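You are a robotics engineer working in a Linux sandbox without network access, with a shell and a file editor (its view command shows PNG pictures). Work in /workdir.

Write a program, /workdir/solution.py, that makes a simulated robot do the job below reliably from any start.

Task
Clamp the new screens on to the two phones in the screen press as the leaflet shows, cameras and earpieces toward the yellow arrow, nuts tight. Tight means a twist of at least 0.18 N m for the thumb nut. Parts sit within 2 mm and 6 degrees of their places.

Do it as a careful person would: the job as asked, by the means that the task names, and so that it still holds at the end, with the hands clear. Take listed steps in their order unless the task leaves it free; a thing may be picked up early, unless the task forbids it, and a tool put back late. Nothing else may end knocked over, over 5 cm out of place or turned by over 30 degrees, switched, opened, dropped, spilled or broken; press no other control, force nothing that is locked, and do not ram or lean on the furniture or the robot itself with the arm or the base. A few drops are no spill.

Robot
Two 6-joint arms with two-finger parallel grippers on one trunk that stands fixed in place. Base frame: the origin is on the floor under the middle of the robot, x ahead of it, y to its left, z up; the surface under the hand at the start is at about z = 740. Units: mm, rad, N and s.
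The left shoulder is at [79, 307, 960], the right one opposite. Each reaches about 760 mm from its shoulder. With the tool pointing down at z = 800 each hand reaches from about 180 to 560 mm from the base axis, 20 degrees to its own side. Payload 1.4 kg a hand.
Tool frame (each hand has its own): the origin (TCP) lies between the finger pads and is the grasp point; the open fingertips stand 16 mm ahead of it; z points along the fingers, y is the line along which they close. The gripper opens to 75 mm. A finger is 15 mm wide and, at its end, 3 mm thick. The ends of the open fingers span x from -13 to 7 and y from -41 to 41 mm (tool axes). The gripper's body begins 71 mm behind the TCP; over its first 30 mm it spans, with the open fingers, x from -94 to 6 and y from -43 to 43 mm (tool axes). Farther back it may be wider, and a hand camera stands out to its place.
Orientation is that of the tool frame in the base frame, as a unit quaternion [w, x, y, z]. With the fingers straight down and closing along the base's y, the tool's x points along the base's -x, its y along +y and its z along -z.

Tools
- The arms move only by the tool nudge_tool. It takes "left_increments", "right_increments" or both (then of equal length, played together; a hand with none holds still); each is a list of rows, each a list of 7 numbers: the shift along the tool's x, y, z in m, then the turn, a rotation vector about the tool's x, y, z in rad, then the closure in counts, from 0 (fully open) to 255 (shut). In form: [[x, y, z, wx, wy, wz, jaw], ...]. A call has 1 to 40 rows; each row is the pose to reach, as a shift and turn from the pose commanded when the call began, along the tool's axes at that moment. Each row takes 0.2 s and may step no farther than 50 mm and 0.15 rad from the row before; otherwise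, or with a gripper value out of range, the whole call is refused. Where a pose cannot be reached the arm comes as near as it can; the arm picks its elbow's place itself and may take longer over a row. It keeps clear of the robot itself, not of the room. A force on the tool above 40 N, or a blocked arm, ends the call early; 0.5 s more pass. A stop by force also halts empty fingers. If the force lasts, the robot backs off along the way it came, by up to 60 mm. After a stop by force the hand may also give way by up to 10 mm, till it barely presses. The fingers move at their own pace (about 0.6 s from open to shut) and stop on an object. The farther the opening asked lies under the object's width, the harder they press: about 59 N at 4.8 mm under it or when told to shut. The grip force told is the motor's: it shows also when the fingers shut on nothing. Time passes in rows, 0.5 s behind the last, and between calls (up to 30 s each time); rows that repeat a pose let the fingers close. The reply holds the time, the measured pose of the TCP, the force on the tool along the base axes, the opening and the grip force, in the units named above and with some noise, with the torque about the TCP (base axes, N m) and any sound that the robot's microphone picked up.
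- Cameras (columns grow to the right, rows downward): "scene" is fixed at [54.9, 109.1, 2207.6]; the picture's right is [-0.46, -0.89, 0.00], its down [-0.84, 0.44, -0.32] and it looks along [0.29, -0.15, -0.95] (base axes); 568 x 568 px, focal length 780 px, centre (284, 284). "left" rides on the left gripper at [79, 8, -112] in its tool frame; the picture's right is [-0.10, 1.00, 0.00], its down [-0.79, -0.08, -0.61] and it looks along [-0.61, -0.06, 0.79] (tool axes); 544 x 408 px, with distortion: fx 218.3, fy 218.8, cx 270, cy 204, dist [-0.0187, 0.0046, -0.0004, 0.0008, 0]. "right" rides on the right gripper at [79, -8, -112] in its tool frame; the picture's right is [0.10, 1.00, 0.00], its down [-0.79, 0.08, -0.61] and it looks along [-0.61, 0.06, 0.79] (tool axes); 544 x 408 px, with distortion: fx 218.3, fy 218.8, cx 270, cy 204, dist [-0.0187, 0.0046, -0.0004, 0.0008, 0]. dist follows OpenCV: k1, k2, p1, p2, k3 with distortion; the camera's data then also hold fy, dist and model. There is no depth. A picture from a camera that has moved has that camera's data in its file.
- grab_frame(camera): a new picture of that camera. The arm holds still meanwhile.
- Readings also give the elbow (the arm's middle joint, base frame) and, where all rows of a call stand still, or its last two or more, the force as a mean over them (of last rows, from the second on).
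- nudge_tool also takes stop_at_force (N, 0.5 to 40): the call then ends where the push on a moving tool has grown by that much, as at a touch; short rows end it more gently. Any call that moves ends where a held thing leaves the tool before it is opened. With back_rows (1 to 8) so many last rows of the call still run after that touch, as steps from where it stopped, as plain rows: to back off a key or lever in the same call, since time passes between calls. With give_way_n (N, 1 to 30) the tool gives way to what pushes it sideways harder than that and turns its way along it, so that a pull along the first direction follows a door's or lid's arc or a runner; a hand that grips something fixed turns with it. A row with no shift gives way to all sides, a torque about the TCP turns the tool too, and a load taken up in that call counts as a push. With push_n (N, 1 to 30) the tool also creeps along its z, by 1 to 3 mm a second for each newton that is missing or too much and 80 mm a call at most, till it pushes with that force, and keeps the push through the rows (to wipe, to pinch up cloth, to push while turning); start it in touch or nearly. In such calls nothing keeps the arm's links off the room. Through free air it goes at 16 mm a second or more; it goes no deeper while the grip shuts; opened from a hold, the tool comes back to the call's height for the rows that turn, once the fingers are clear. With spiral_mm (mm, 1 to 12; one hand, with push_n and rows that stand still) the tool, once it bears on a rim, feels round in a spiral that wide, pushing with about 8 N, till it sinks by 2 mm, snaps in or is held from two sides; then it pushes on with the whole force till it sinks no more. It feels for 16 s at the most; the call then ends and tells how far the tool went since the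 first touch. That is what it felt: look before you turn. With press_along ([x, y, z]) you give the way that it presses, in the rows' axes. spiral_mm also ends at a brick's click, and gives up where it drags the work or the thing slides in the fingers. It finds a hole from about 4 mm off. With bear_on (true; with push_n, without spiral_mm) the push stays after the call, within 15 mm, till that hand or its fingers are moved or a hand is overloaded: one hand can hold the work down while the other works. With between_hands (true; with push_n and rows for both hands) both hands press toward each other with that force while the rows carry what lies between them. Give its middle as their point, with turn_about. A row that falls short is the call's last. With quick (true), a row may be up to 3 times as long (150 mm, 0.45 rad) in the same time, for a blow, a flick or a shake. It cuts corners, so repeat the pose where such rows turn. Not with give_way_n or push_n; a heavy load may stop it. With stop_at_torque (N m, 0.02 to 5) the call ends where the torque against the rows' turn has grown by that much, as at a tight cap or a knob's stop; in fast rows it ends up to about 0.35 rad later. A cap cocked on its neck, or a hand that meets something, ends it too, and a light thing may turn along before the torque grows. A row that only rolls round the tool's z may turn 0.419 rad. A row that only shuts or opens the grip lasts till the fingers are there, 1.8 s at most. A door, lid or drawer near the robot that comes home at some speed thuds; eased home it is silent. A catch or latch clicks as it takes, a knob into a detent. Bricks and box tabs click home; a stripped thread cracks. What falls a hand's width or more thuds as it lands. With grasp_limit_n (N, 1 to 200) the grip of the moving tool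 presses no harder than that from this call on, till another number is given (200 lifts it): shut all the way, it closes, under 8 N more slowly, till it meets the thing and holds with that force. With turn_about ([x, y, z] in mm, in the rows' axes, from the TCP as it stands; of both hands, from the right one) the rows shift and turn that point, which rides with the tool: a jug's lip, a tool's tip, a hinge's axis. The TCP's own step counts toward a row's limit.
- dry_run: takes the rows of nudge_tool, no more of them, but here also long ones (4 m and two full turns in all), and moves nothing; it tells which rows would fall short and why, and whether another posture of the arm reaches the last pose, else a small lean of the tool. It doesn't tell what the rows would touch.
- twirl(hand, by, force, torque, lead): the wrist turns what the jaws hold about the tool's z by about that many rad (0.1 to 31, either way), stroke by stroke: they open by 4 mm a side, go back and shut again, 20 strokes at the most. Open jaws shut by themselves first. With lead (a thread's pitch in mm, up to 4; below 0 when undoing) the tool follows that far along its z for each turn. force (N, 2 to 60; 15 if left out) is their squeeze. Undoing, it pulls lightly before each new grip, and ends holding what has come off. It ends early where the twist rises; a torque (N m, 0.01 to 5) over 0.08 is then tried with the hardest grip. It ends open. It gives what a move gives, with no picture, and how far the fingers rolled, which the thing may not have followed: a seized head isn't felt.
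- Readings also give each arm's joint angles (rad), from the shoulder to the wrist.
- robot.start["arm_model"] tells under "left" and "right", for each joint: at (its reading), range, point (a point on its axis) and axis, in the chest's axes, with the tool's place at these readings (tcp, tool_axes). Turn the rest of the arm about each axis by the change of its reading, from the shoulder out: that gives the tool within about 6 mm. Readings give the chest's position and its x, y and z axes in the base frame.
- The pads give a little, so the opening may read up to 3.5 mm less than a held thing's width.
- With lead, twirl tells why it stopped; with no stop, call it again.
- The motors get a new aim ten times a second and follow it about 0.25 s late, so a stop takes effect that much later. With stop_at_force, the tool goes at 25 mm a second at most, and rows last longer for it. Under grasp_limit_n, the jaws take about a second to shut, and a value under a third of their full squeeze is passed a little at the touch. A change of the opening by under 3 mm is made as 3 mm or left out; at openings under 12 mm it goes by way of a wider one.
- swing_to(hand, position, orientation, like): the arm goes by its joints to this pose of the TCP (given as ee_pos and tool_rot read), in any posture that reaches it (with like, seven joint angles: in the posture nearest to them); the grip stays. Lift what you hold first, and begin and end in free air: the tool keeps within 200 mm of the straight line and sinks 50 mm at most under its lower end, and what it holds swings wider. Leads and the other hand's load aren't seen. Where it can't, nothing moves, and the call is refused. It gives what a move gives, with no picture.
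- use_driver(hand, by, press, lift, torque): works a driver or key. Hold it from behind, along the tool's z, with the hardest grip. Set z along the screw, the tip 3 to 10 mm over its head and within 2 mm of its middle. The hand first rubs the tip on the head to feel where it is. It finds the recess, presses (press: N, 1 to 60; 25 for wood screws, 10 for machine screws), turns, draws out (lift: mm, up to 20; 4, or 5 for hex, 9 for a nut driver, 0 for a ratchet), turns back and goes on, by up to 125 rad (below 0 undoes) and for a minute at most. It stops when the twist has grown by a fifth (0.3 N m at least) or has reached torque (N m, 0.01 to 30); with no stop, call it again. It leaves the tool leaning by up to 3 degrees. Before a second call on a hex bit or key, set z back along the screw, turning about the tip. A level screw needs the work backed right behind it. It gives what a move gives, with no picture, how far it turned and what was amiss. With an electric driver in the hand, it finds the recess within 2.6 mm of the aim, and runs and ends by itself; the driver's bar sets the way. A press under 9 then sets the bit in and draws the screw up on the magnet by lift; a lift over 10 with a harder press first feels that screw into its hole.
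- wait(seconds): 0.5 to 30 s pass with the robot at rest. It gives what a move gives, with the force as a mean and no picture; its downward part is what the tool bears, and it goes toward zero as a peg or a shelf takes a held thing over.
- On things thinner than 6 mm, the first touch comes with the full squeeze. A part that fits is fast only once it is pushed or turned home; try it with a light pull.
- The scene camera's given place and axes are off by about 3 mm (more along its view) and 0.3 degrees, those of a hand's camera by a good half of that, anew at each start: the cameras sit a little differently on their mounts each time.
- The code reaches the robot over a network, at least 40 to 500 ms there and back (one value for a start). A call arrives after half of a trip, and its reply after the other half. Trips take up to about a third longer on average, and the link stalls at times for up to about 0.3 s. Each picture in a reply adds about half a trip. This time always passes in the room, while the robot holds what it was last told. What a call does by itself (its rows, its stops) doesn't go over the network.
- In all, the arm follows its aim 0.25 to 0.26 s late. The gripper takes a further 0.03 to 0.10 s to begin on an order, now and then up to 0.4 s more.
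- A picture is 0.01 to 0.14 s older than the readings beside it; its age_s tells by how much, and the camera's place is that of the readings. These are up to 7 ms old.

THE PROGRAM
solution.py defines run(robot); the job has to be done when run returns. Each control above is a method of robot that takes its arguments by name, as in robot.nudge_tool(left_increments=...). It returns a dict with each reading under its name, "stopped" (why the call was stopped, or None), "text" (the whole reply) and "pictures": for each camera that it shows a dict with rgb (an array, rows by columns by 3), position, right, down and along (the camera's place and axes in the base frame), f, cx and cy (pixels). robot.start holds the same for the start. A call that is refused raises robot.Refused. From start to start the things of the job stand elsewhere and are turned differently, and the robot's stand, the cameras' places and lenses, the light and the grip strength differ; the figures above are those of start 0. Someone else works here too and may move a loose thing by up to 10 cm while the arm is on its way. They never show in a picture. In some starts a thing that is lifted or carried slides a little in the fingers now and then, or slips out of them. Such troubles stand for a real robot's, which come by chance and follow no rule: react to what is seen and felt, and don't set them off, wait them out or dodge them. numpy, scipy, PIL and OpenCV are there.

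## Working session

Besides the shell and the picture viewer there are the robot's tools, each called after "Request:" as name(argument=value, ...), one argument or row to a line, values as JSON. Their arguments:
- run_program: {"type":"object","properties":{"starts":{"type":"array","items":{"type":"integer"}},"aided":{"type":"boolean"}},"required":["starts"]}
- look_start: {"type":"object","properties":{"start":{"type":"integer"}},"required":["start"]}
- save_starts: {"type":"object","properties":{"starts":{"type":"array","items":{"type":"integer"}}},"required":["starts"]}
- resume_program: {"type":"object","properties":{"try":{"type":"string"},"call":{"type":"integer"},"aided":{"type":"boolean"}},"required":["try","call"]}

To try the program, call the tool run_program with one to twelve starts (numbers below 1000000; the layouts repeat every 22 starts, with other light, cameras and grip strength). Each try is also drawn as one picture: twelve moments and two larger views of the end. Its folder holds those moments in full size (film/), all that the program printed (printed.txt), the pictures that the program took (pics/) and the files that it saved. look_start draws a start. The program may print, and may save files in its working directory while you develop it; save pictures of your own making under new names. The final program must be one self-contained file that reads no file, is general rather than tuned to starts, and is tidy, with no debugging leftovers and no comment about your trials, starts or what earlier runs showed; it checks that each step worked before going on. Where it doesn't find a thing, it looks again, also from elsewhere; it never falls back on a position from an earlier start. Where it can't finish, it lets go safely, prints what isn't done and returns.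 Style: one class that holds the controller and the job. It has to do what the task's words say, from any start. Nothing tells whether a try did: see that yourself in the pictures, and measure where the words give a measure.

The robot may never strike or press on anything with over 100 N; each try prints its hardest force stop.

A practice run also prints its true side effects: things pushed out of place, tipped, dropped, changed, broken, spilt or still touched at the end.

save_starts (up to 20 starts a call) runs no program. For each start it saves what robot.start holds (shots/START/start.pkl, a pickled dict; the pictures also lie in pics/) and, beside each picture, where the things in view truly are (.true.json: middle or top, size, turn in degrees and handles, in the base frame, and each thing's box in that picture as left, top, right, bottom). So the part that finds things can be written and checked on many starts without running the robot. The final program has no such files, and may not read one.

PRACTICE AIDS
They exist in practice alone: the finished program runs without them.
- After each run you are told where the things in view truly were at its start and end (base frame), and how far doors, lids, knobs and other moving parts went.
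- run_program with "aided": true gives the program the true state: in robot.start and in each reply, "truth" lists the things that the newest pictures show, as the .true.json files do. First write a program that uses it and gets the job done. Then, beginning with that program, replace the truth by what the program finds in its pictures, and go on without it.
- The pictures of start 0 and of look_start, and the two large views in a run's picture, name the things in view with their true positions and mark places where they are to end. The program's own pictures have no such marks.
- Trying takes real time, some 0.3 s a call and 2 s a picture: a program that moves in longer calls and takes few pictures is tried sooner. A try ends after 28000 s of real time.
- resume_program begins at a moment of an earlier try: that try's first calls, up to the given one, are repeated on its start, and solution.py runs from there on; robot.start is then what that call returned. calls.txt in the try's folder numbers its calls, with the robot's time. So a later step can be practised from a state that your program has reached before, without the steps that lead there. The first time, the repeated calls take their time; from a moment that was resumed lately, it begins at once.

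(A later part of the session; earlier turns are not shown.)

Request:
run_program(
  starts=[23,28,29,34,36,30,43,27,38,42],
)

```text
start 23: the program ran to its end; ended at 230 s after 82 calls; force stops 0; side effects: none; picture: runs/026_start23/film.png
truly, at the start (base frame, mm): screen press middle [402.0, -222.0, 777.0], turned -108.0 degrees; blue phone mould middle [486.0, -87.0, 756.0], turned -103.0 degrees; screenless blue phone middle [365.0, 64.0, 760.0], turned -109.0 degrees; black phone screen middle [509.0, 14.0, 758.0], turned -109.0 degrees; pressure pad middle [320.0, -35.0, 749.0], turned 78.0 degrees; pressure bar middle [199.0, -189.0, 751.0], turned -14.0 degrees; red phone mould middle [381.0, -387.0, 756.0], turned -105.0 degrees; screenless red phone middle [183.0, -513.0, 760.0], turned -93.0 degrees; white phone screen middle [335.0, -520.0, 758.0], turned -93.0 degrees; pressure pad middle [212.0, -352.0, 749.0], turned 71.0 degrees; pressure bar middle [263.0, -197.0, 751.0], turned -15.0 degrees; thumb nut middle [563.0, -258.0, 754.0], turned -25.0 degrees; thumb nut middle [601.0, -141.0, 754.0], turned 163.0 degrees; thumb nut middle [615.0, -437.0, 754.0], turned 153.0 degrees; thumb nut middle [521.0, -473.0, 754.0], turned -90.0 degrees; brown parts mat middle [437.0, 39.0, 751.0], turned -109.0 degrees
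truly, at the end (base frame, mm): screen press middle [402.0, -222.0, 777.0], turned -108.0 degrees; blue phone mould middle [486.0, -87.0, 756.0], turned -103.0 degrees; screenless blue phone middle [365.0, 64.0, 760.0], turned -109.0 degrees; black phone screen middle [509.0, 14.0, 758.0], turned -109.0 degrees; pressure pad middle [320.0, -35.0, 749.0], turned 78.0 degrees; pressure bar middle [199.0, -189.0, 751.0], turned -14.0 degrees; red phone mould middle [381.0, -387.0, 756.0], turned -105.0 degrees; screenless red phone middle [183.0, -513.0, 760.0], turned -93.0 degrees; white phone screen middle [335.0, -520.0, 758.0], turned -93.0 degrees; pressure pad middle [212.0, -352.0, 749.0], turned 71.0 degrees; pressure bar middle [263.0, -197.0, 751.0], turned -15.0 degrees; thumb nut middle [563.0, -258.0, 754.0], turned -25.0 degrees; thumb nut middle [601.0, -141.0, 754.0], turned 163.0 degrees; thumb nut middle [615.0, -437.0, 754.0], turned 153.0 degrees; thumb nut middle [521.0, -473.0, 754.0], turned -90.0 degrees; beige parts mat middle [259.0, -516.0, 751.0], turned -93.0 degrees
truly, parts that move: return box inner wall turns from 90 (shut) to 0 (open) degrees: 0 at the start, 0 to 0 on the way, 0 at the end; return box front wall turns from 90 (shut) to 0 (open) degrees: -0 at the start, -0 to -0 on the way, -0 at the end; return box right front ear turns from 90 (shut) to 0 (open) degrees: 0 at the start, 0 to 0 on the way, 0 at the end; return box right side turns from 90 (shut) to 0 (open) degrees: 0 at the start, 0 to 0 on the way, 0 at the end
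Giving up: a part does not stay in its place.
Not in place: blue phone, red phone, blue mould, red mould, pad, pad, white screen, black screen, bar, bar, nut, nut, nut, nut
Nuts that are not tight: 4
calls 82 real 154 cpu 21

start 28: the program ran to its end; ended at 441 s after 201 calls; force stops 0; side effects: none; picture: runs/026_start28/film.png
truly, at the start (base frame, mm): screen press middle [420.0, -162.0, 773.0], turned -8.0 degrees; blue phone mould middle [502.0, -5.0, 752.0], turned -96.0 degrees; screenless blue phone middle [417.0, 127.0, 756.0], turned -90.0 degrees; black phone screen middle [569.0, 128.0, 754.0], turned -90.0 degrees; pressure pad middle [314.0, 19.0, 745.0], turned -112.0 degrees; pressure bar middle [203.0, -136.0, 747.0], turned -1.0 degrees; red phone mould middle [419.0, -314.0, 752.0], turned -99.0 degrees; screenless red phone middle [247.0, -412.0, 756.0], turned -98.0 degrees; white phone screen middle [398.0, -434.0, 754.0], turned -98.0 degrees; pressure pad middle [221.0, -281.0, 745.0], turned -98.0 degrees; pressure bar middle [291.0, -128.0, 747.0], turned -1.0 degrees; thumb nut middle [579.0, -104.0, 750.0], turned -106.0 degrees; thumb nut middle [547.0, -174.0, 750.0], turned -90.0 degrees; thumb nut middle [560.0, -322.0, 750.0], turned -163.0 degrees; thumb nut middle [439.0, -530.0, 750.0], turned 34.0 degrees; beige parts mat middle [322.0, -423.0, 747.0], turned -98.0 degrees
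truly, at the end (base frame, mm): screen press middle [420.0, -162.0, 773.0], turned -8.0 degrees; blue phone mould middle [374.0, -157.0, 766.0], turned -8.0 degrees; screenless blue phone middle [375.0, -157.0, 767.0], turned -8.0 degrees; black phone screen middle [374.0, -157.0, 772.0], turned -8.0 degrees; pressure pad middle [314.0, 19.0, 745.0], turned -112.0 degrees; pressure bar middle [203.0, -136.0, 747.0], turned -1.0 degrees; red phone mould middle [465.0, -169.0, 766.0], turned -8.0 degrees; screenless red phone middle [464.0, -169.0, 767.0], turned -8.0 degrees; white phone screen middle [465.0, -169.0, 772.0], turned -8.0 degrees; pressure pad middle [221.0, -281.0, 745.0], turned -98.0 degrees; pressure bar middle [291.0, -128.0, 747.0], turned -1.0 degrees; thumb nut middle [579.0, -104.0, 750.0], turned -106.0 degrees; thumb nut middle [547.0, -174.0, 750.0], turned -90.0 degrees; thumb nut middle [560.0, -322.0, 750.0], turned -163.0 degrees; thumb nut middle [439.0, -530.0, 750.0], turned 34.0 degrees; beige parts mat middle [322.0, -423.0, 747.0], turned -98.0 degrees
truly, parts that move: return box right front ear turns from 90 (shut) to 0 (open) degrees: 0 at the start, 0 to 0 on the way, 0 at the end
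Trying again: the black screen is not where it was.
Trying again: the earpiece is not at the end where it was expected.
Trying again: the black screen is not where it was.
Trying again: neither hand can get at the black screen.
Trying again: neither hand can get at the black screen.
Trying again: neither hand can get at the black screen.
Trying again: neither hand can get at the black screen.
Trying again: neither hand can get at the black screen.
Trying again: neither hand can get at the black screen.
Trying again: neither hand can get at the black screen.
Trying again: neither hand can get at the black screen.
Giving up: neither hand can get at the black screen.
Not in place: pad, pad, black screen, bar, bar, nut, nut, nut, nut
Nuts that are not tight: 4
calls 201 real 427 cpu 32

start 29: the program ran to its end; ended at 1283 s after 596 calls; force stops 0; side effects: none; picture: runs/026_start29/film.png
truly, at the start (base frame, mm): screen press middle [397.0, -122.0, 764.0], turned -99.0 degrees; blue phone mould middle [510.0, 240.0, 743.0], turned 78.0 degrees; screenless blue phone middle [321.0, 164.0, 747.0], turned -99.0 degrees; black phone screen middle [471.0, 140.0, 745.0], turned -99.0 degrees; pressure pad middle [399.0, 30.0, 736.0], turned 88.0 degrees; pressure bar middle [214.0, -50.0, 737.0], turned -11.0 degrees; red phone mould middle [410.0, -269.0, 743.0], turned -98.0 degrees; screenless red phone middle [231.0, -418.0, 747.0], turned -87.0 degrees; white phone screen middle [383.0, -409.0, 745.0], turned -87.0 degrees; pressure pad middle [241.0, -247.0, 736.0], turned -99.0 degrees; pressure bar middle [265.0, -81.0, 737.0], turned -10.0 degrees; thumb nut middle [573.0, -141.0, 740.0], turned -93.0 degrees; thumb nut middle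 [520.0, 14.0, 740.0], turned 2.0 degrees; thumb nut middle [542.0, -219.0, 740.0], turned -146.0 degrees; thumb nut middle [527.0, -332.0, 740.0], turned 163.0 degrees; brown parts mat middle [396.0, 152.0, 738.0], turned -99.0 degrees
truly, at the end (base frame, mm): screen press middle [397.0, -122.0, 764.0], turned -99.0 degrees; blue phone mould middle [404.0, -76.0, 757.0], turned 81.0 degrees; screenless blue phone middle [404.0, -76.0, 758.0], turned -99.0 degrees; black phone screen middle [405.0, -76.0, 762.0], turned -99.0 degrees; pressure pad middle [404.0, -76.0, 767.0], turned 81.0 degrees; pressure bar middle [405.0, -76.0, 775.0], turned -99.0 degrees; red phone mould middle [390.0, -167.0, 757.0], turned -99.0 degrees; screenless red phone middle [390.0, -168.0, 758.0], turned -99.0 degrees; white phone screen middle [390.0, -167.0, 762.0], turned -100.0 degrees; pressure pad middle [390.0, -168.0, 767.0], turned -99.0 degrees; pressure bar middle [390.0, -167.0, 775.0], turned -99.0 degrees; thumb nut middle [469.0, -180.0, 794.0], turned -112.0 degrees; thumb nut middle [484.0, -89.0, 794.0], turned -14.0 degrees; thumb nut middle [502.0, -180.0, 743.0], turned -76.0 degrees; thumb nut middle [311.0, -154.0, 794.0], turned 79.0 degrees; green cable box middle [351.0, 342.0, 744.0], turned -102.0 degrees
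Trying again: stopped in row 18 (right hand): the held thing left the tool; the commanded pose is now the measured one.
Trying again: the earpiece is not at the end where it was expected.
Trying again: stopped in row 17 (right hand): the held thing left the tool; the commanded pose is now the measured one.
Trying again: the nut is not where it was.
Trying again: stopped in row 8 (right hand): the held thing left the tool; the commanded pose is now the measured one.
Trying again: stopped in row 40 (right hand): the held thing left the tool; the commanded pose is now the measured one.
Trying again: the nut is not where it was.
Trying again: the left hand did not settle.
Trying again: the nut is not where it was.
Trying again: the nut is not where it was.
Trying again: the nut is not where it was.
Trying again: the nut is not where it was.
Trying again: the nut is not where it was.
Trying again: the nut is not where it was.
Trying again: the nut is not where it was.
Trying again: the nut is not where it was.
Trying again: the nut is not where it was.
Trying again: the nut is not where it was.
Trying again: the nut is not where it was.
Trying again: the nut is not where it was.
Giving up: the nut is not where it was.
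Not in place: nut
Nuts that are not tight: 4
calls 596 real 1102 cpu 64

start 34: the program ran to its end; ended at 577 s after 270 calls; force stops 0; side effects: none; picture: runs/026_start34/film.png
truly, at the start (base frame, mm): screen press middle [392.0, -173.0, 772.0], turned -103.0 degrees; blue phone mould middle [459.0, -11.0, 752.0], turned -84.0 degrees; screenless blue phone middle [310.0, 146.0, 755.0], turned -93.0 degrees; black phone screen middle [462.0, 138.0, 753.0], turned -93.0 degrees; pressure pad middle [284.0, 39.0, 745.0], turned 84.0 degrees; pressure bar middle [193.0, -131.0, 746.0], turned -6.0 degrees; red phone mould middle [461.0, -357.0, 752.0], turned 78.0 degrees; screenless red phone middle [285.0, -445.0, 755.0], turned -95.0 degrees; white phone screen middle [436.0, -459.0, 753.0], turned -95.0 degrees; pressure pad middle [238.0, -308.0, 745.0], turned -100.0 degrees; pressure bar middle [254.0, -150.0, 746.0], turned -9.0 degrees; thumb nut middle [585.0, 91.0, 749.0], turned -99.0 degrees; thumb nut middle [573.0, -149.0, 749.0], turned 171.0 degrees; thumb nut middle [529.0, -211.0, 749.0], turned 148.0 degrees; thumb nut middle [531.0, -270.0, 749.0], turned -103.0 degrees; brown parts mat middle [386.0, 142.0, 747.0], turned -93.0 degrees
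truly, at the end (base frame, mm): screen press middle [392.0, -173.0, 772.0], turned -103.0 degrees; blue phone mould middle [402.0, -128.0, 766.0], turned -103.0 degrees; screenless blue phone middle [402.0, -129.0, 766.0], turned -103.0 degrees; black phone screen middle [403.0, -129.0, 771.0], turned -103.0 degrees; pressure pad middle [402.0, -129.0, 776.0], turned 77.0 degrees; pressure bar middle [193.0, -131.0, 746.0], turned -6.0 degrees; red phone mould middle [382.0, -218.0, 766.0], turned 77.0 degrees; screenless red phone middle [382.0, -218.0, 766.0], turned -103.0 degrees; white phone screen middle [382.0, -218.0, 771.0], turned -103.0 degrees; pressure pad middle [382.0, -218.0, 776.0], turned -102.0 degrees; pressure bar middle [382.0, -218.0, 784.0], turned -103.0 degrees; thumb nut middle [585.0, 91.0, 749.0], turned -99.0 degrees; thumb nut middle [573.0, -149.0, 749.0], turned 171.0 degrees; thumb nut middle [529.0, -211.0, 749.0], turned 148.0 degrees; thumb nut middle [531.0, -270.0, 749.0], turned -103.0 degrees; beige parts mat middle [360.0, -452.0, 747.0], turned -95.0 degrees
truly, parts that move: return box right front ear turns from 90 (shut) to 0 (open) degrees: 0 at the start, 0 to 0 on the way, 0 at the end
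Trying again: the red mould is not where it was.
Trying again: stopped in row 7 (right hand): the held thing left the tool; the commanded pose is now the measured one.
Trying again: the earpiece is not at the end where it was expected.
Trying again: neither hand can get at the bar.
Trying again: neither hand can get at the bar.
Trying again: neither hand can get at the bar.
Trying again: neither hand can get at the bar.
Trying again: neither hand can get at the bar.
Trying again: neither hand can get at the bar.
Trying again: neither hand can get at the bar.
Trying again: neither hand can get at the bar.
Trying again: neither hand can get at the bar.
Trying again: neither hand can get at the bar.
Trying again: neither hand can get at the bar.
Trying again: neither hand can get at the bar.
Giving up: neither hand can get at the bar.
Not in place: bar, nut, nut, nut, nut
Nuts that are not tight: 4
calls 270 real 601 cpu 105

start 36: the program ran to its end; ended at 714 s after 294 calls; force stops 0; side effects: none; picture: runs/026_start36/film.png
truly, at the start (base frame, mm): screen press middle [484.0, -128.0, 765.0], turned -101.0 degrees; blue phone mould middle [574.0, 43.0, 744.0], turned -111.0 degrees; screenless blue phone middle [486.0, 191.0, 748.0], turned -98.0 degrees; black phone screen middle [637.0, 169.0, 746.0], turned -98.0 degrees; pressure pad middle [365.0, 85.0, 737.0], turned -72.0 degrees; pressure bar middle [297.0, -122.0, 738.0], turned 173.0 degrees; red phone mould middle [527.0, -290.0, 744.0], turned -92.0 degrees; screenless red phone middle [311.0, -401.0, 748.0], turned -94.0 degrees; white phone screen middle [463.0, -411.0, 746.0], turned -94.0 degrees; pressure pad middle [301.0, -293.0, 737.0], turned -92.0 degrees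; pressure bar middle [347.0, -106.0, 738.0], turned -5.0 degrees; thumb nut middle [674.0, -56.0, 741.0], turned -102.0 degrees; thumb nut middle [650.0, -113.0, 741.0], turned -116.0 degrees; thumb nut middle [629.0, -189.0, 741.0], turned -117.0 degrees; thumb nut middle [587.0, -438.0, 741.0], turned -16.0 degrees; beige parts mat middle [387.0, -406.0, 739.0], turned -94.0 degrees
truly, at the end (base frame, mm): screen press middle [484.0, -128.0, 765.0], turned -101.0 degrees; blue phone mould middle [492.0, -83.0, 758.0], turned -101.0 degrees; screenless blue phone middle [492.0, -83.0, 759.0], turned -101.0 degrees; black phone screen middle [637.0, 169.0, 746.0], turned -98.0 degrees; pressure pad middle [365.0, 85.0, 737.0], turned -72.0 degrees; pressure bar middle [297.0, -122.0, 738.0], turned 173.0 degrees; red phone mould middle [475.0, -173.0, 758.0], turned -101.0 degrees; screenless red phone middle [475.0, -173.0, 759.0], turned -101.0 degrees; white phone screen middle [475.0, -174.0, 763.0], turned -101.0 degrees; pressure pad middle [301.0, -293.0, 737.0], turned -92.0 degrees; pressure bar middle [347.0, -106.0, 738.0], turned -5.0 degrees; thumb nut middle [674.0, -56.0, 741.0], turned -102.0 degrees; thumb nut middle [650.0, -113.0, 741.0], turned -116.0 degrees; thumb nut middle [629.0, -189.0, 741.0], turned -117.0 degrees; thumb nut middle [587.0, -438.0, 741.0], turned -16.0 degrees; beige parts mat middle [387.0, -406.0, 739.0], turned -94.0 degrees
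truly, parts that move: return box right front ear turns from 90 (shut) to 0 (open) degrees: 0 at the start, 0 to 0 on the way, 0 at the end
Trying again: the blue mould has shifted in the fingers.
Trying again: the blue mould is not where it was.
Trying again: the blue phone has shifted in the fingers.
Trying again: neither hand can get at the black screen.
Trying again: neither hand can get at the black screen.
Trying again: neither hand can get at the black screen.
Trying again: neither hand can get at the black screen.
Trying again: neither hand can get at the black screen.
Trying again: neither hand can get at the black screen.
Trying again: neither hand can get at the black screen.
Trying again: neither hand can get at the black screen.
Trying again: neither hand can get at the black screen.
Trying again: neither hand can get at the black screen.
Trying again: neither hand can get at the black screen.
Trying again: neither hand can get at the black screen.
Giving up: neither hand can get at the black screen.
Not in place: pad, pad, black screen, bar, bar, nut, nut, nut, nut
Nuts that are not tight: 4
calls 294 real 807 cpu 100

start 30: the program ran to its end; ended at 452 s after 191 calls; force stops 0; side effects: none; picture: runs/026_start30/film.png
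truly, at the start (base frame, mm): screen press middle [485.0, -144.0, 772.0], turned -105.0 degrees; blue phone mould middle [553.0, 13.0, 751.0], turned -104.0 degrees; screenless blue phone middle [459.0, 165.0, 755.0], turned -106.0 degrees; black phone screen middle [605.0, 122.0, 753.0], turned -106.0 degrees; pressure pad middle [382.0, 58.0, 744.0], turned -101.0 degrees; pressure bar middle [293.0, -101.0, 746.0], turned -10.0 degrees; red phone mould middle [487.0, -297.0, 751.0], turned -104.0 degrees; screenless red phone middle [304.0, -424.0, 755.0], turned -102.0 degrees; white phone screen middle [453.0, -456.0, 753.0], turned -102.0 degrees; pressure pad middle [312.0, -292.0, 744.0], turned -102.0 degrees; pressure bar middle [347.0, -101.0, 746.0], turned -14.0 degrees; thumb nut middle [681.0, -38.0, 749.0], turned 97.0 degrees; thumb nut middle [649.0, -168.0, 749.0], turned -122.0 degrees; thumb nut middle [614.0, -404.0, 749.0], turned 4.0 degrees; thumb nut middle [613.0, -244.0, 749.0], turned -168.0 degrees; green cable box middle [476.0, 331.0, 753.0], turned -107.0 degrees
truly, at the end (base frame, mm): screen press middle [485.0, -144.0, 772.0], turned -105.0 degrees; blue phone mould middle [497.0, -100.0, 765.0], turned -105.0 degrees; screenless blue phone middle [497.0, -100.0, 766.0], turned -105.0 degrees; black phone screen middle [605.0, 122.0, 753.0], turned -106.0 degrees; pressure pad middle [382.0, 58.0, 744.0], turned -101.0 degrees; pressure bar middle [293.0, -101.0, 746.0], turned -10.0 degrees; red phone mould middle [473.0, -188.0, 765.0], turned -106.0 degrees; screenless red phone middle [473.0, -188.0, 766.0], turned -106.0 degrees; white phone screen middle [473.0, -188.0, 771.0], turned -106.0 degrees; pressure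 pad middle [312.0, -292.0, 744.0], turned -102.0 degrees; pressure bar middle [347.0, -101.0, 746.0], turned -14.0 degrees; thumb nut middle [681.0, -38.0, 749.0], turned 97.0 degrees; thumb nut middle [649.0, -168.0, 749.0], turned -122.0 degrees; thumb nut middle [614.0, -404.0, 749.0], turned 4.0 degrees; thumb nut middle [613.0, -244.0, 749.0], turned -168.0 degrees; beige parts mat middle [378.0, -440.0, 746.0], turned -102.0 degrees
truly, parts that move: return box right front ear turns from 90 (shut) to 0 (open) degrees: 0 at the start, 0 to 0 on the way, 0 at the end
Trying again: stopped in row 10 (right hand): the held thing left the tool; the commanded pose is now the measured one.
Trying again: stopped in row 7 (left hand): the held thing left the tool; the commanded pose is now the measured one.
Trying again: neither hand can get at the black screen.
Trying again: neither hand can get at the black screen.
Trying again: neither hand can get at the black screen.
Trying again: neither hand can get at the black screen.
Trying again: neither hand can get at the black screen.
Trying again: neither hand can get at the black screen.
Trying again: neither hand can get at the black screen.
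Trying again: neither hand can get at the black screen.
Trying again: neither hand can get at the black screen.
Trying again: neither hand can get at the black screen.
Trying again: neither hand can get at the black screen.
Trying again: neither hand can get at the black screen.
Giving up: neither hand can get at the black screen.
Not in place: pad, pad, black screen, bar, bar, nut, nut, nut, nut
Nuts that are not tight: 4
calls 191 real 453 cpu 69

start 43: the program ran to its end; ended at 573 s after 255 calls; force stops 0; side effects: none; picture: runs/026_start43/film.png
truly, at the start (base frame, mm): screen press middle [500.0, -105.0, 772.0], turned -96.0 degrees; blue phone mould middle [549.0, 57.0, 751.0], turned -96.0 degrees; screenless blue phone middle [452.0, 217.0, 755.0], turned -101.0 degrees; black phone screen middle [601.0, 188.0, 753.0], turned -101.0 degrees; pressure pad middle [363.0, 91.0, 744.0], turned -117.0 degrees; pressure bar middle [296.0, -91.0, 746.0], turned -3.0 degrees; red phone mould middle [503.0, -277.0, 751.0], turned -99.0 degrees; screenless red phone middle [421.0, -395.0, 755.0], turned -92.0 degrees; white phone screen middle [573.0, -400.0, 753.0], turned -92.0 degrees; pressure pad middle [316.0, -250.0, 744.0], turned -102.0 degrees; pressure bar middle [350.0, -95.0, 746.0], turned -9.0 degrees; thumb nut middle [665.0, -40.0, 749.0], turned -81.0 degrees; thumb nut middle [650.0, -130.0, 749.0], turned -76.0 degrees; thumb nut middle [678.0, 46.0, 749.0], turned -114.0 degrees; thumb nut middle [659.0, -258.0, 749.0], turned 163.0 degrees; beige parts mat middle [497.0, -398.0, 746.0], turned -92.0 degrees
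truly, at the end (base frame, mm): screen press middle [500.0, -105.0, 772.0], turned -96.0 degrees; blue phone mould middle [505.0, -59.0, 765.0], turned -96.0 degrees; screenless blue phone middle [505.0, -59.0, 766.0], turned -96.0 degrees; black phone screen middle [601.0, 188.0, 753.0], turned -101.0 degrees; pressure bar middle [296.0, -91.0, 746.0], turned -3.0 degrees; red phone mould middle [494.0, -150.0, 765.0], turned -97.0 degrees; screenless red phone middle [495.0, -150.0, 766.0], turned -97.0 degrees; white phone screen middle [495.0, -150.0, 770.0], turned -97.0 degrees; pressure pad middle [316.0, -250.0, 744.0], turned -102.0 degrees; pressure bar middle [350.0, -95.0, 746.0], turned -9.0 degrees; thumb nut middle [665.0, -40.0, 749.0], turned -81.0 degrees; thumb nut middle [650.0, -130.0, 749.0], turned -76.0 degrees; thumb nut middle [678.0, 46.0, 749.0], turned -114.0 degrees; thumb nut middle [659.0, -258.0, 749.0], turned 163.0 degrees; beige parts mat middle [497.0, -398.0, 746.0], turned -92.0 degrees; yellow charger box middle [560.0, 341.0, 755.0], turned -94.0 degrees
truly, parts that move: return box right front ear turns from 90 (shut) to 0 (open) degrees: 0 at the start, 0 to 0 on the way, 0 at the end
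Trying again: the blue mould is not where it was.
Trying again: stopped in row 16 (left hand): the held thing left the tool; the commanded pose is now the measured one.
Trying again: the fingers missed the white screen.
Trying again: the earpiece is not at the end where it was expected.
Trying again: neither hand can get at the black screen.
Trying again: neither hand can get at the black screen.
Trying again: neither hand can get at the black screen.
Trying again: neither hand can get at the black screen.
Trying again: neither hand can get at the black screen.
Trying again: neither hand can get at the black screen.
Trying again: neither hand can get at the black screen.
Trying again: neither hand can get at the black screen.
Trying again: neither hand can get at the black screen.
Trying again: neither hand can get at the black screen.
Trying again: neither hand can get at the black screen.
Giving up: neither hand can get at the black screen.
Not in place: pad, pad, black screen, bar, bar, nut, nut, nut, nut
Nuts that are not tight: 4
calls 255 real 565 cpu 99

start 27: the program ran to its end; ended at 430 s after 196 calls; force stops 0; side effects: none; picture: runs/026_start27/film.png
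truly, at the start (base frame, mm): screen press middle [494.0, -185.0, 773.0], turned -102.0 degrees; blue phone mould middle [552.0, -34.0, 752.0], turned -97.0 degrees; screenless blue phone middle [423.0, 151.0, 756.0], turned -108.0 degrees; black phone screen middle [567.0, 104.0, 754.0], turned -108.0 degrees; pressure pad middle [378.0, 1.0, 745.0], turned -96.0 degrees; pressure bar middle [283.0, -152.0, 747.0], turned -19.0 degrees; red phone mould middle [478.0, -358.0, 752.0], turned -108.0 degrees; screenless red phone middle [281.0, -423.0, 756.0], turned -103.0 degrees; white phone screen middle [429.0, -456.0, 754.0], turned -103.0 degrees; pressure pad middle [306.0, -318.0, 745.0], turned -109.0 degrees; pressure bar middle [349.0, -157.0, 747.0], turned -14.0 degrees; thumb nut middle [683.0, -110.0, 750.0], turned -114.0 degrees; thumb nut middle [643.0, -191.0, 750.0], turned -109.0 degrees; thumb nut middle [645.0, -476.0, 750.0], turned 106.0 degrees; thumb nut middle [620.0, -370.0, 750.0], turned 126.0 degrees; beige parts mat middle [355.0, -440.0, 747.0], turned -103.0 degrees
truly, at the end (base frame, mm): screen press middle [494.0, -185.0, 773.0], turned -102.0 degrees; blue phone mould middle [503.0, -140.0, 766.0], turned -102.0 degrees; screenless blue phone middle [503.0, -140.0, 767.0], turned -102.0 degrees; black phone screen middle [567.0, 104.0, 754.0], turned -108.0 degrees; pressure pad middle [378.0, 1.0, 745.0], turned -96.0 degrees; pressure bar middle [283.0, -152.0, 747.0], turned -19.0 degrees; red phone mould middle [484.0, -230.0, 766.0], turned -102.0 degrees; screenless red phone middle [484.0, -230.0, 767.0], turned -102.0 degrees; white phone screen middle [484.0, -230.0, 771.0], turned -102.0 degrees; pressure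 pad middle [306.0, -318.0, 745.0], turned -109.0 degrees; pressure bar middle [349.0, -157.0, 747.0], turned -14.0 degrees; thumb nut middle [683.0, -110.0, 750.0], turned -114.0 degrees; thumb nut middle [643.0, -191.0, 750.0], turned -109.0 degrees; thumb nut middle [645.0, -476.0, 750.0], turned 106.0 degrees; thumb nut middle [620.0, -370.0, 750.0], turned 126.0 degrees; beige parts mat middle [355.0, -440.0, 747.0], turned -103.0 degrees
truly, parts that move: return box right front ear turns from 90 (shut) to 0 (open) degrees: 0 at the start, 0 to 0 on the way, 0 at the end
Trying again: stopped in row 11 (right hand): the held thing left the tool; the commanded pose is now the measured one.
Trying again: neither hand can get at the black screen.
Trying again: neither hand can get at the black screen.
Trying again: neither hand can get at the black screen.
Trying again: neither hand can get at the black screen.
Trying again: neither hand can get at the black screen.
Trying again: neither hand can get at the black screen.
Trying again: neither hand can get at the black screen.
Trying again: neither hand can get at the black screen.
Trying again: neither hand can get at the black screen.
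Trying again: neither hand can get at the black screen.
Trying again: neither hand can get at the black screen.
Trying again: neither hand can get at the black screen.
Giving up: neither hand can get at the black screen.
Not in place: pad, pad, black screen, bar, bar, nut, nut, nut, nut
Nuts that are not tight: 4
calls 196 real 467 cpu 89

start 38: the program ran to its end; ended at 62 s after 26 calls; force stops 0; side effects: none; picture: runs/026_start38/film.png
truly, at the start (base frame, mm): screen press middle [421.0, 45.0, 778.0], turned -85.0 degrees; blue phone mould middle [440.0, 220.0, 757.0], turned -82.0 degrees; screenless blue phone middle [307.0, 327.0, 761.0], turned -90.0 degrees; black phone screen middle [459.0, 327.0, 759.0], turned -90.0 degrees; pressure pad middle [266.0, 196.0, 750.0], turned -100.0 degrees; pressure bar middle [224.0, 14.0, 752.0], turned -4.0 degrees; red phone mould middle [520.0, -332.0, 757.0], turned -94.0 degrees; screenless red phone middle [323.0, -233.0, 761.0], turned -86.0 degrees; white phone screen middle [475.0, -222.0, 759.0], turned -86.0 degrees; pressure pad middle [298.0, -139.0, 750.0], turned -88.0 degrees; pressure bar middle [282.0, 34.0, 752.0], turned 4.0 degrees; thumb nut middle [566.0, 129.0, 755.0], turned -45.0 degrees; thumb nut middle [462.0, -139.0, 755.0], turned -165.0 degrees; thumb nut middle [601.0, -22.0, 755.0], turned -90.0 degrees; thumb nut middle [593.0, -78.0, 755.0], turned -159.0 degrees; beige parts mat middle [399.0, -228.0, 752.0], turned -86.0 degrees
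truly, at the end (base frame, mm): screen press middle [421.0, 45.0, 778.0], turned -85.0 degrees; blue phone mould middle [440.0, 220.0, 757.0], turned -82.0 degrees; screenless blue phone middle [307.0, 327.0, 761.0], turned -90.0 degrees; black phone screen middle [459.0, 327.0, 759.0], turned -90.0 degrees; pressure pad middle [266.0, 196.0, 750.0], turned -100.0 degrees; pressure bar middle [224.0, 14.0, 752.0], turned -4.0 degrees; red phone mould middle [520.0, -332.0, 757.0], turned -94.0 degrees; screenless red phone middle [323.0, -233.0, 761.0], turned -86.0 degrees; white phone screen middle [475.0, -222.0, 759.0], turned -86.0 degrees; pressure pad middle [298.0, -139.0, 750.0], turned -88.0 degrees; pressure bar middle [282.0, 34.0, 752.0], turned 4.0 degrees; thumb nut middle [566.0, 129.0, 755.0], turned -45.0 degrees; thumb nut middle [462.0, -139.0, 755.0], turned -165.0 degrees; thumb nut middle [601.0, -22.0, 755.0], turned -90.0 degrees; thumb nut middle [593.0, -78.0, 755.0], turned -159.0 degrees; green cable box middle [272.0, 485.0, 759.0], turned -89.0 degrees
Trying again: stopped in row 13 (right hand): the arm was blocked (forearm on something outside); the commanded pose is now the measured one.
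Trying again: stopped in row 12 (right hand): the arm was blocked (hand on something outside); the commanded pose is now the measured one.
Giving up: stopped in row 12 (right hand): the arm was blocked (hand on something outside); the commanded pose is now the measured one.
Not in place: blue phone, red phone, blue mould, red mould, pad, pad, white screen, black screen, bar, bar, nut, nut, nut, nut
Nuts that are not tight: 4
While clearing the hands: stopped in row 6 (right hand): the arm was blocked; the commanded pose is now the measured one.
calls 26 real 49 cpu 8

start 42: the program ran to its end; ended at 399 s after 203 calls; force stops 0; side effects: none; picture: runs/026_start42/film.png
truly, at the start (base frame, mm): screen press middle [451.0, -39.0, 762.0], turned -80.0 degrees; blue phone mould middle [470.0, 140.0, 741.0], turned -87.0 degrees; screenless blue phone middle [273.0, 226.0, 745.0], turned -81.0 degrees; black phone screen middle [423.0, 250.0, 743.0], turned -81.0 degrees; pressure pad middle [285.0, 79.0, 734.0], turned 93.0 degrees; pressure bar middle [251.0, -89.0, 735.0], turned 16.0 degrees; red phone mould middle [538.0, -170.0, 741.0], turned -79.0 degrees; screenless red phone middle [388.0, -385.0, 745.0], turned -66.0 degrees; white phone screen middle [527.0, -323.0, 743.0], turned -66.0 degrees; pressure pad middle [332.0, -224.0, 734.0], turned -77.0 degrees; pressure bar middle [311.0, -64.0, 735.0], turned 10.0 degrees; thumb nut middle [599.0, 130.0, 738.0], turned -78.0 degrees; thumb nut middle [577.0, 14.0, 738.0], turned -179.0 degrees; thumb nut middle [595.0, -47.0, 738.0], turned -79.0 degrees; thumb nut middle [636.0, -87.0, 738.0], turned 12.0 degrees; brown parts mat middle [348.0, 238.0, 736.0], turned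 -81.0 degrees
truly, at the end (base frame, mm): screen press middle [451.0, -39.0, 762.0], turned -80.0 degrees; blue phone mould middle [444.0, 6.0, 755.0], turned -80.0 degrees; screenless blue phone middle [444.0, 6.0, 756.0], turned -80.0 degrees; black phone screen middle [443.0, 6.0, 760.0], turned -80.0 degrees; pressure pad middle [285.0, 79.0, 734.0], turned 93.0 degrees; pressure bar middle [251.0, -89.0, 735.0], turned 16.0 degrees; red phone mould middle [459.0, -85.0, 755.0], turned -80.0 degrees; screenless red phone middle [459.0, -85.0, 756.0], turned -80.0 degrees; white phone screen middle [459.0, -85.0, 760.0], turned -80.0 degrees; pressure pad middle [332.0, -224.0, 734.0], turned -77.0 degrees; pressure bar middle [311.0, -64.0, 735.0], turned 10.0 degrees; thumb nut middle [599.0, 130.0, 738.0], turned -78.0 degrees; thumb nut middle [577.0, 14.0, 738.0], turned -179.0 degrees; thumb nut middle [595.0, -47.0, 738.0], turned -79.0 degrees; thumb nut middle [636.0, -87.0, 738.0], turned 12.0 degrees; green cable box middle [256.0, 384.0, 742.0], turned -83.0 degrees
truly, parts that move: return box right front ear turns from 90 (shut) to 0 (open) degrees: 0 at the start, 0 to 0 on the way, 0 at the end
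Trying again: the black screen is not where it was.
Trying again: the black screen is not where it was.
Trying again: neither hand can get at the black screen.
Trying again: neither hand can get at the black screen.
Trying again: neither hand can get at the black screen.
Trying again: neither hand can get at the black screen.
Trying again: neither hand can get at the black screen.
Trying again: neither hand can get at the black screen.
Trying again: neither hand can get at the black screen.
Trying again: neither hand can get at the black screen.
Trying again: neither hand can get at the black screen.
Trying again: neither hand can get at the black screen.
Giving up: neither hand can get at the black screen.
Not in place: pad, pad, black screen, bar, bar, nut, nut, nut, nut
Nuts that are not tight: 4
calls 203 real 392 cpu 30
```

```bash
cd /workdir && ls && wc -l src/* && cat mk.sh brief.sh && cat src/a_head.py
```

```text
brief.sh
ck210.pkl
ck218.pkl
ck266.pkl
ck293.pkl
ck741.pkl
exp
fk.sh
kin.py
mk.sh
pics
runs
shots
solution.py
src
start0
v
  278 src/a_head.py
  138 src/b_map.py
  285 src/c_see.py
  178 src/d_move.py
  353 src/e_job.py
  197 src/f_nut.py
 1429 total
#!/bin/bash
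# mk.sh script [run call] : dev build, optionally with an embedded checkpoint
cd /workdir; cat src/[a-f]_*.py exp/dev.py exp/$1.py > solution.py
[ -n "$2" ] && python3 -c "
import base64,zlib
print('STATE = ($3,', base64.b64encode(zlib.compress(open('runs/$2/ck$3.pkl','rb').read())), ')')" >> solution.py
python3 -c "import solution"
#!/bin/bash
for r in /workdir/runs/$1*; do echo $r; grep -E "^\[[0-9]+\] [A-Z]|Error" $r/dev.txt | python3 -c "
import sys,re
o=''
for l in sys.stdin:
    l=re.sub(r' F .*| cost.*','',l.strip()); w=l.split()
    if len(w)>1 and w[1]=='PICK': o+='\n'+l.replace('PICK ','')
    elif len(w)>1 and w[1] in('SUNK','LOWERED'): o+=' '+w[1][0]+re.findall(r'-?\d+\.\d*',l)[2]
    elif len(w)>1 and w[1]=='SEATED': o+=' ='+','.join(re.findall(r'-?\d+\.\d*',l))
    else: o+=' | '+l[:150]
print(o[1:])"; done
"""Clamps new screens on to two phones in a screen press.

The arms' readings are off by degrees, so the hand cameras do the measuring: outlines of
the parts are fitted to the pictures, and one Kalman filter joins the fits into a map of
the parts and a model of each arm's errors. Units are mm, rad and N. Poses are 4 x 4
matrices; a part's x runs along it toward the arrow, and z = 0 is its underside.
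"""
import itertools
from functools import partial
from types import SimpleNamespace

import cv2
import numpy as np
from numpy.linalg import inv, norm, solve
from scipy.optimize import linear_sum_assignment
from scipy.spatial.transform import Rotation

DEG = np.pi / 180

# The press.
PLATE_TOP, BRACKET_TOP, POST_TOP, POST_X, BAY_Y = 14.0, 35.0, 62.7, 80.0, 46.0
RISER, BAR_TOP, THREAD_TOP, PITCH = 11.0, 48.3, 54.3, 1.0

# Colours as limits on log(red / green), log(blue / green) and brightness.
WOOD = np.array([140.0, 110.0, 76.0])
COLOURS = {
    "red": ((0.6, -0.5, 5), (9, 0.5, 999)),
    "blue": ((-9, 0.28, 5), (-0.22, 9, 999)),
    "green": ((-9, -0.8, 5), (-0.25, 0.08, 999)),
    "board": ((-9, -0.8, 5), (-0.01, 0.2, 110)),
    "cream": ((-0.08, -0.62, 50), (0.25, -0.06, 999)),
    "yellow": ((-0.05, -9, 5), (0.6, -0.56, 999)),
    "slate": ((-0.2, -0.17, 18), (0.13, 0.25, 110)),
    "black": ((-0.22, -0.22, 0), (0.2, 0.25, 75)),
    "grey": ((-0.13, -0.18, 40), (0.12, 0.2, 999)),
    "white": ((-0.13, -0.15, 70), (0.12, 0.2, 999)),
    "wood": ((0.12, -0.62, 40), (0.4, -0.2, 999)),
}


def frame(shift=(0, 0, 0), turn=(0, 0, 0)):
    pose = np.eye(4)
    pose[:3, :3] = cv2.Rodrigues(np.array(turn, float))[0]
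    pose[:3, 3] = shift
    return pose


def unpack(step):
    return frame(step[:3], step[3:])


def pack(pose):
    return np.r_[pose[:3, 3], Rotation.from_matrix(pose[:3, :3]).as_rotvec()]


def spin(angle):
    return frame(turn=(0, 0, angle))


def raised(pose, height):
    return frame((0, 0, height)) @ pose


def heading(pose):
    return np.arctan2(pose[1, 0], pose[0, 0])


def apply(pose, points):
    return np.asarray(points) @ pose[:3, :3].T + pose[:3, 3]


def adjoint(pose):
    """Takes a small motion in the pose's own axes to the axes of its parent."""
    matrix = np.zeros((6, 6))
    matrix[:3, :3] = matrix[3:, 3:] = pose[:3, :3]
    matrix[:3, 3:] = np.cross(pose[:3, 3], pose[:3, :3].T).T
    return matrix


def spread(x, y, z, roll, pitch, yaw):
    """Six lengths and angles, the angles given in degrees."""
    return np.array([x, y, z, roll * DEG, pitch * DEG, yaw * DEG])


# The arm: where each joint sits on the link before it, and its axis.
LINKS = [((0, 0, 0), 2), ((20, 0, 0), 1), ((0, 0, 264), 1), ((245, 0, 60), 1), ((74, 0, 0), 2), ((0, 0, 0), 0)]
FLANGE = frame((166.3, 0, -44), (0, np.pi / 2, 0))
UPPER_ARM, FOREARM, STRAIGHT = 264.0, np.hypot(245, 60), np.arctan2(60, 245) - np.pi / 2


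def forward(shoulder, joints):
    """The tool's pose, and the motion that each joint gives (columns, base frame)."""
    pose, origins, axes = frame(shoulder), [], []
    for (shift, axis), angle in zip(LINKS, joints):
        pose = pose @ frame(shift, np.eye(3)[axis] * angle)
        origins.append(pose[:3, 3])
        axes.append(pose[:3, axis])
    return pose @ FLANGE, np.c_[np.cross(origins, axes), axes].T


def inverse(shoulder, pose):
    """Joint angles for a tool pose; the elbow comes out straight where it is too far."""
    wrist = (pose @ inv(FLANGE))[:3, 3] - shoulder
    swing = np.arctan2(wrist[1], wrist[0])
    hand = spin(-swing) @ pose
    side, pitch = np.arcsin(np.clip(hand[1, 2], -1, 1)), np.arctan2(-hand[2, 2], hand[0, 2])
    out, up = norm(wrist[:2]) - 20 - 74 * np.cos(pitch), wrist[2] + 74 * np.sin(pitch)
    bend = np.arccos(np.clip((out**2 + up**2 - UPPER_ARM**2 - FOREARM**2) / (2 * UPPER_ARM * FOREARM), -1, 1))
    lift = np.arctan2(out, up) - np.arctan2(FOREARM * np.sin(bend), UPPER_ARM + FOREARM * np.cos(bend))
    elbow = bend + STRAIGHT
    rest = spin(-side) @ frame(turn=(0, -pitch, 0)) @ hand
    return np.array([swing, lift, elbow, pitch - lift - elbow, side, np.arctan2(rest[2, 1], rest[1, 1])])


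def hand_pose(point, yaw=0.0, lean=0.0):
    """Fingers down, then leaning so that they point forward, then turned about the vertical."""
    return frame(point, (0, 0, yaw)) @ frame(turn=(0, np.pi - lean, 0))


def box(x0, x1, y0, y1):
    (x0, x1), (y0, y1) = sorted((x0, x1)), sorted((y0, y1))
    return np.array([[x0, y0], [x1, y0], [x1, y1], [x0, y1]], float)


def rounded(half_x, half_y, radius):
    corners = np.repeat([(1, 1), (-1, 1), (-1, -1), (1, -1)], 5, axis=0) * [half_x - radius, half_y - radius]
    angles = (np.arange(4)[:, None] + np.linspace(0, 1, 5)).ravel() * np.pi / 2
    return corners + radius * np.c_[np.cos(angles), np.sin(angles)]


def disc(x, y, radius, sides=12):
    angles = np.arange(sides) * 2 * np.pi / sides
    return (x, y) + radius / np.cos(np.pi / sides) * np.c_[np.cos(angles), np.sin(angles)]


def prism(outline, bottom, top, colour=None, hole=False, noise=1.0):
    """A convex piece of a part, with points along its upper edge. Without a colour it only hides others."""
    points, along = [], []
    corners = outline[::-1] if hole else outline
    for start, side in zip(corners, np.roll(corners, -1, 0) - corners):
        count = max(1, round(norm(side) ** 0.75 / 1.5))
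        points += [(*(start + side * (i + 0.5) / count), top) for i in range(count)]
        along += [(*(side / norm(side)), 0)] * count
    return SimpleNamespace(outline=outline, bottom=bottom, top=top, colour=colour, hole=hole, noise=noise,
                           points=np.array(points), along=np.array(along))


def mark(outline, height, colour, noise=1.0):
    return prism(outline, height, height, colour, noise=noise)


def holes(places, radius, height, colour):
    return [prism(disc(x, 0, radius), height, height, colour, hole=True) for x in places]


def press_shape():
    paint = PLATE_TOP + 0.2
    return [prism(box(-99.9, 99.9, -89.7, 89.7), 0, PLATE_TOP - 0.5, "slate"),
            mark(box(-65, 65, 31, 61), paint, "blue"),
            mark(box(-65, 65, -61, -31), paint, "red"),
            mark(np.array([[70.3, -13.1], [92.5, 0], [70.3, 13.1]]), paint, "yellow"),
            *[prism(disc(x, y, 3), PLATE_TOP, POST_TOP) for x in (POST_X, -POST_X) for y in (BAY_Y, -BAY_Y)]]


def mould_shape(colour):
    pieces = [prism(rounded(92.1, 18, 5), 0, 8, colour), *holes((POST_X, -POST_X), 3.5, 8, colour)]
    for x, y in itertools.product((1, -1), repeat=2):
        pieces += [prism(box(45.5 * x, 63.5 * x, 18 * y, 32.5 * y), 0, 8),
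                   prism(box(45.5 * x, 63.5 * x, 29.8 * y, 32.5 * y), 8, 21, colour),
                   prism(box(60.8 * x, 63.5 * x, 14.5 * y, 32.5 * y), 8, 21, colour)]
    return pieces


def phone_shape(colour):
    return [prism(rounded(59, 28, 6.5), 0, 6.4), mark(rounded(58.2, 27.1, 6), 6.45, "cream", 1.2),
            mark(rounded(56.2, 25.1, 4), 6.5, "board", 1.2), mark(box(-42.6, 24.6, -23, 23), 6.5, colour, 1.2),
            mark(box(29.3, 50.6, -2.5, 20), 6.5, "white")]


def screen_shape(colour):
    display = [mark(box(-53.7, 47.7, -25.05, 25.05), 2.7, "black")] if colour == "white" else []
    return [prism(rounded(59, 28, 6.7), 0, 2.7, colour), *display]


def pad_shape():
    return [prism(rounded(59, 28, 7), 0, 7.2, "green")]


def bar_shape():
    return [prism(rounded(92, 15, 5), 0, 10, "grey"), *holes((POST_X, -POST_X), 3.5, 10, "grey")]


def nut_shape():
    return [prism(disc(0, 0, 13.65, 32), 4.8, 16, "yellow"), *holes((0,), 3.3, 16, "yellow")]


# A finger's corners in the tool frame (y outward from its pad), and the lines that outline it.
FINGER = np.array([(7, 0, 16), (7, 2.8, 16), (7.1, 7.6, -11.3), (6.9, 23.3, -48.1), (15.6, 17.6, -62),
                   (-7.3, 0, 14.5), (-36, 0, -27), (15, 0, -70)])
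FINGER_LINES = [(1, 2, 8), (2, 3, 16), (3, 4, 5), (6, 5, 16)]
RACK = np.array([(26.8, -30, -74.1), (26.8, 30, -74.1)])


def lattice(low, high, pitch):
    axes = [np.linspace(a, b, int(np.ceil((b - a) / pitch)) + 1) for a, b in zip(low, high)]
    return np.array(list(itertools.product(*axes)))


# Points that fill a finger, and the rest of the hand with its camera.
FINGER_POINTS = np.vstack([lattice((-7.3 - 0.68 * (16 - z), 0, z), (7, np.interp(-z, (-16, 11, 48), (2.8, 7.6, 23)), z), 6)
                           for z in (16, 12, 8, 3, -3, -11, -20, -30, -40, -50, -60)])
BODY_POINTS = np.vstack([lattice((-94, -46, -101), (10, 46, -71), 12), lattice((-84, -40, -200), (-4, 40, -101), 25),
                         lattice((0, -12, -124), (65, 12, -108), 10),
                         apply(frame((79, 0, -112), (0, -0.66, 0)), lattice((-14, -22, -19), (14, 22, 9), 10))])
PLATFORM = np.array([(-80, -440, 780), (168, 440, 853)])


def box_distance(points, low, high):
    beyond = np.maximum(low - points, points - high)
    return norm(np.maximum(beyond, 0), axis=1) + np.minimum(beyond.max(1), 0)


def eased(rows):
    """Shares of a move, row by row, that starts and ends gently."""
    return (1 - np.cos(np.linspace(0, np.pi, int(np.ceil(rows)) + 1)[1:])) / 2


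def blend(start, end, share):
    step = pack(inv(start) @ end)
    return start @ unpack(share * step)


def project(picture, points):
    """Pixels of points given in the camera's frame."""
    x, y = np.moveaxis(points[..., :2] / np.maximum(points[..., 2:], 5), -1, 0)
    k1, k2, p1, p2, k3 = picture.get("dist", np.zeros(5))
    r = np.minimum(x * x + y * y, 4)
    bulge = 1 + r * (k1 + r * (k2 + r * k3)) + 2 * np.clip(p1 * y + p2 * x, -0.01, 0.01)
    return np.stack([picture["f"] * (x * bulge + p2 * r) + picture["cx"] - 0.5,
                     picture.get("fy", picture["f"]) * (y * bulge + p1 * r) + picture["cy"] - 0.5], -1)


def sample(image, pixels, how=cv2.INTER_LINEAR):
    pixels = pixels.astype(np.float32)
    if pixels.ndim == 2:
        return sample(image, pixels[None], how)[0]
    return cv2.remap(image, pixels[..., 0], pixels[..., 1], how)


def limits(colour):
    bounds = np.array(COLOURS[colour], np.float32)
    bounds[:, 2] = np.log(bounds[:, 2] + 2) / 4
    return bounds


def belongs(tints, bounds):
    """How surely (0 to 1) each tint lies within a colour's limits."""
    margin = np.minimum(tints - bounds[..., 0, :], bounds[..., 1, :] - tints)
    return np.clip(0.5 + np.minimum(np.minimum(margin[..., 0], margin[..., 1]), margin[..., 2]) / 0.1, 0, 1)


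def contrast(inner, outer):
    step = norm(inner - outer, axis=-1)
    return step / (step + 0.12 * norm(inner + outer, axis=-1) + 0.005)


def fill(image, pixels, value):
    cv2.fillPoly(image, [np.round(pixels * 8).astype(np.int32)], value, shift=3)


def hull(pixels):
    return cv2.convexHull(pixels.astype(np.float32))[:, 0]


def select(edges, chosen):
    return SimpleNamespace(**{name: values[chosen] for name, values in vars(edges).items()})
```

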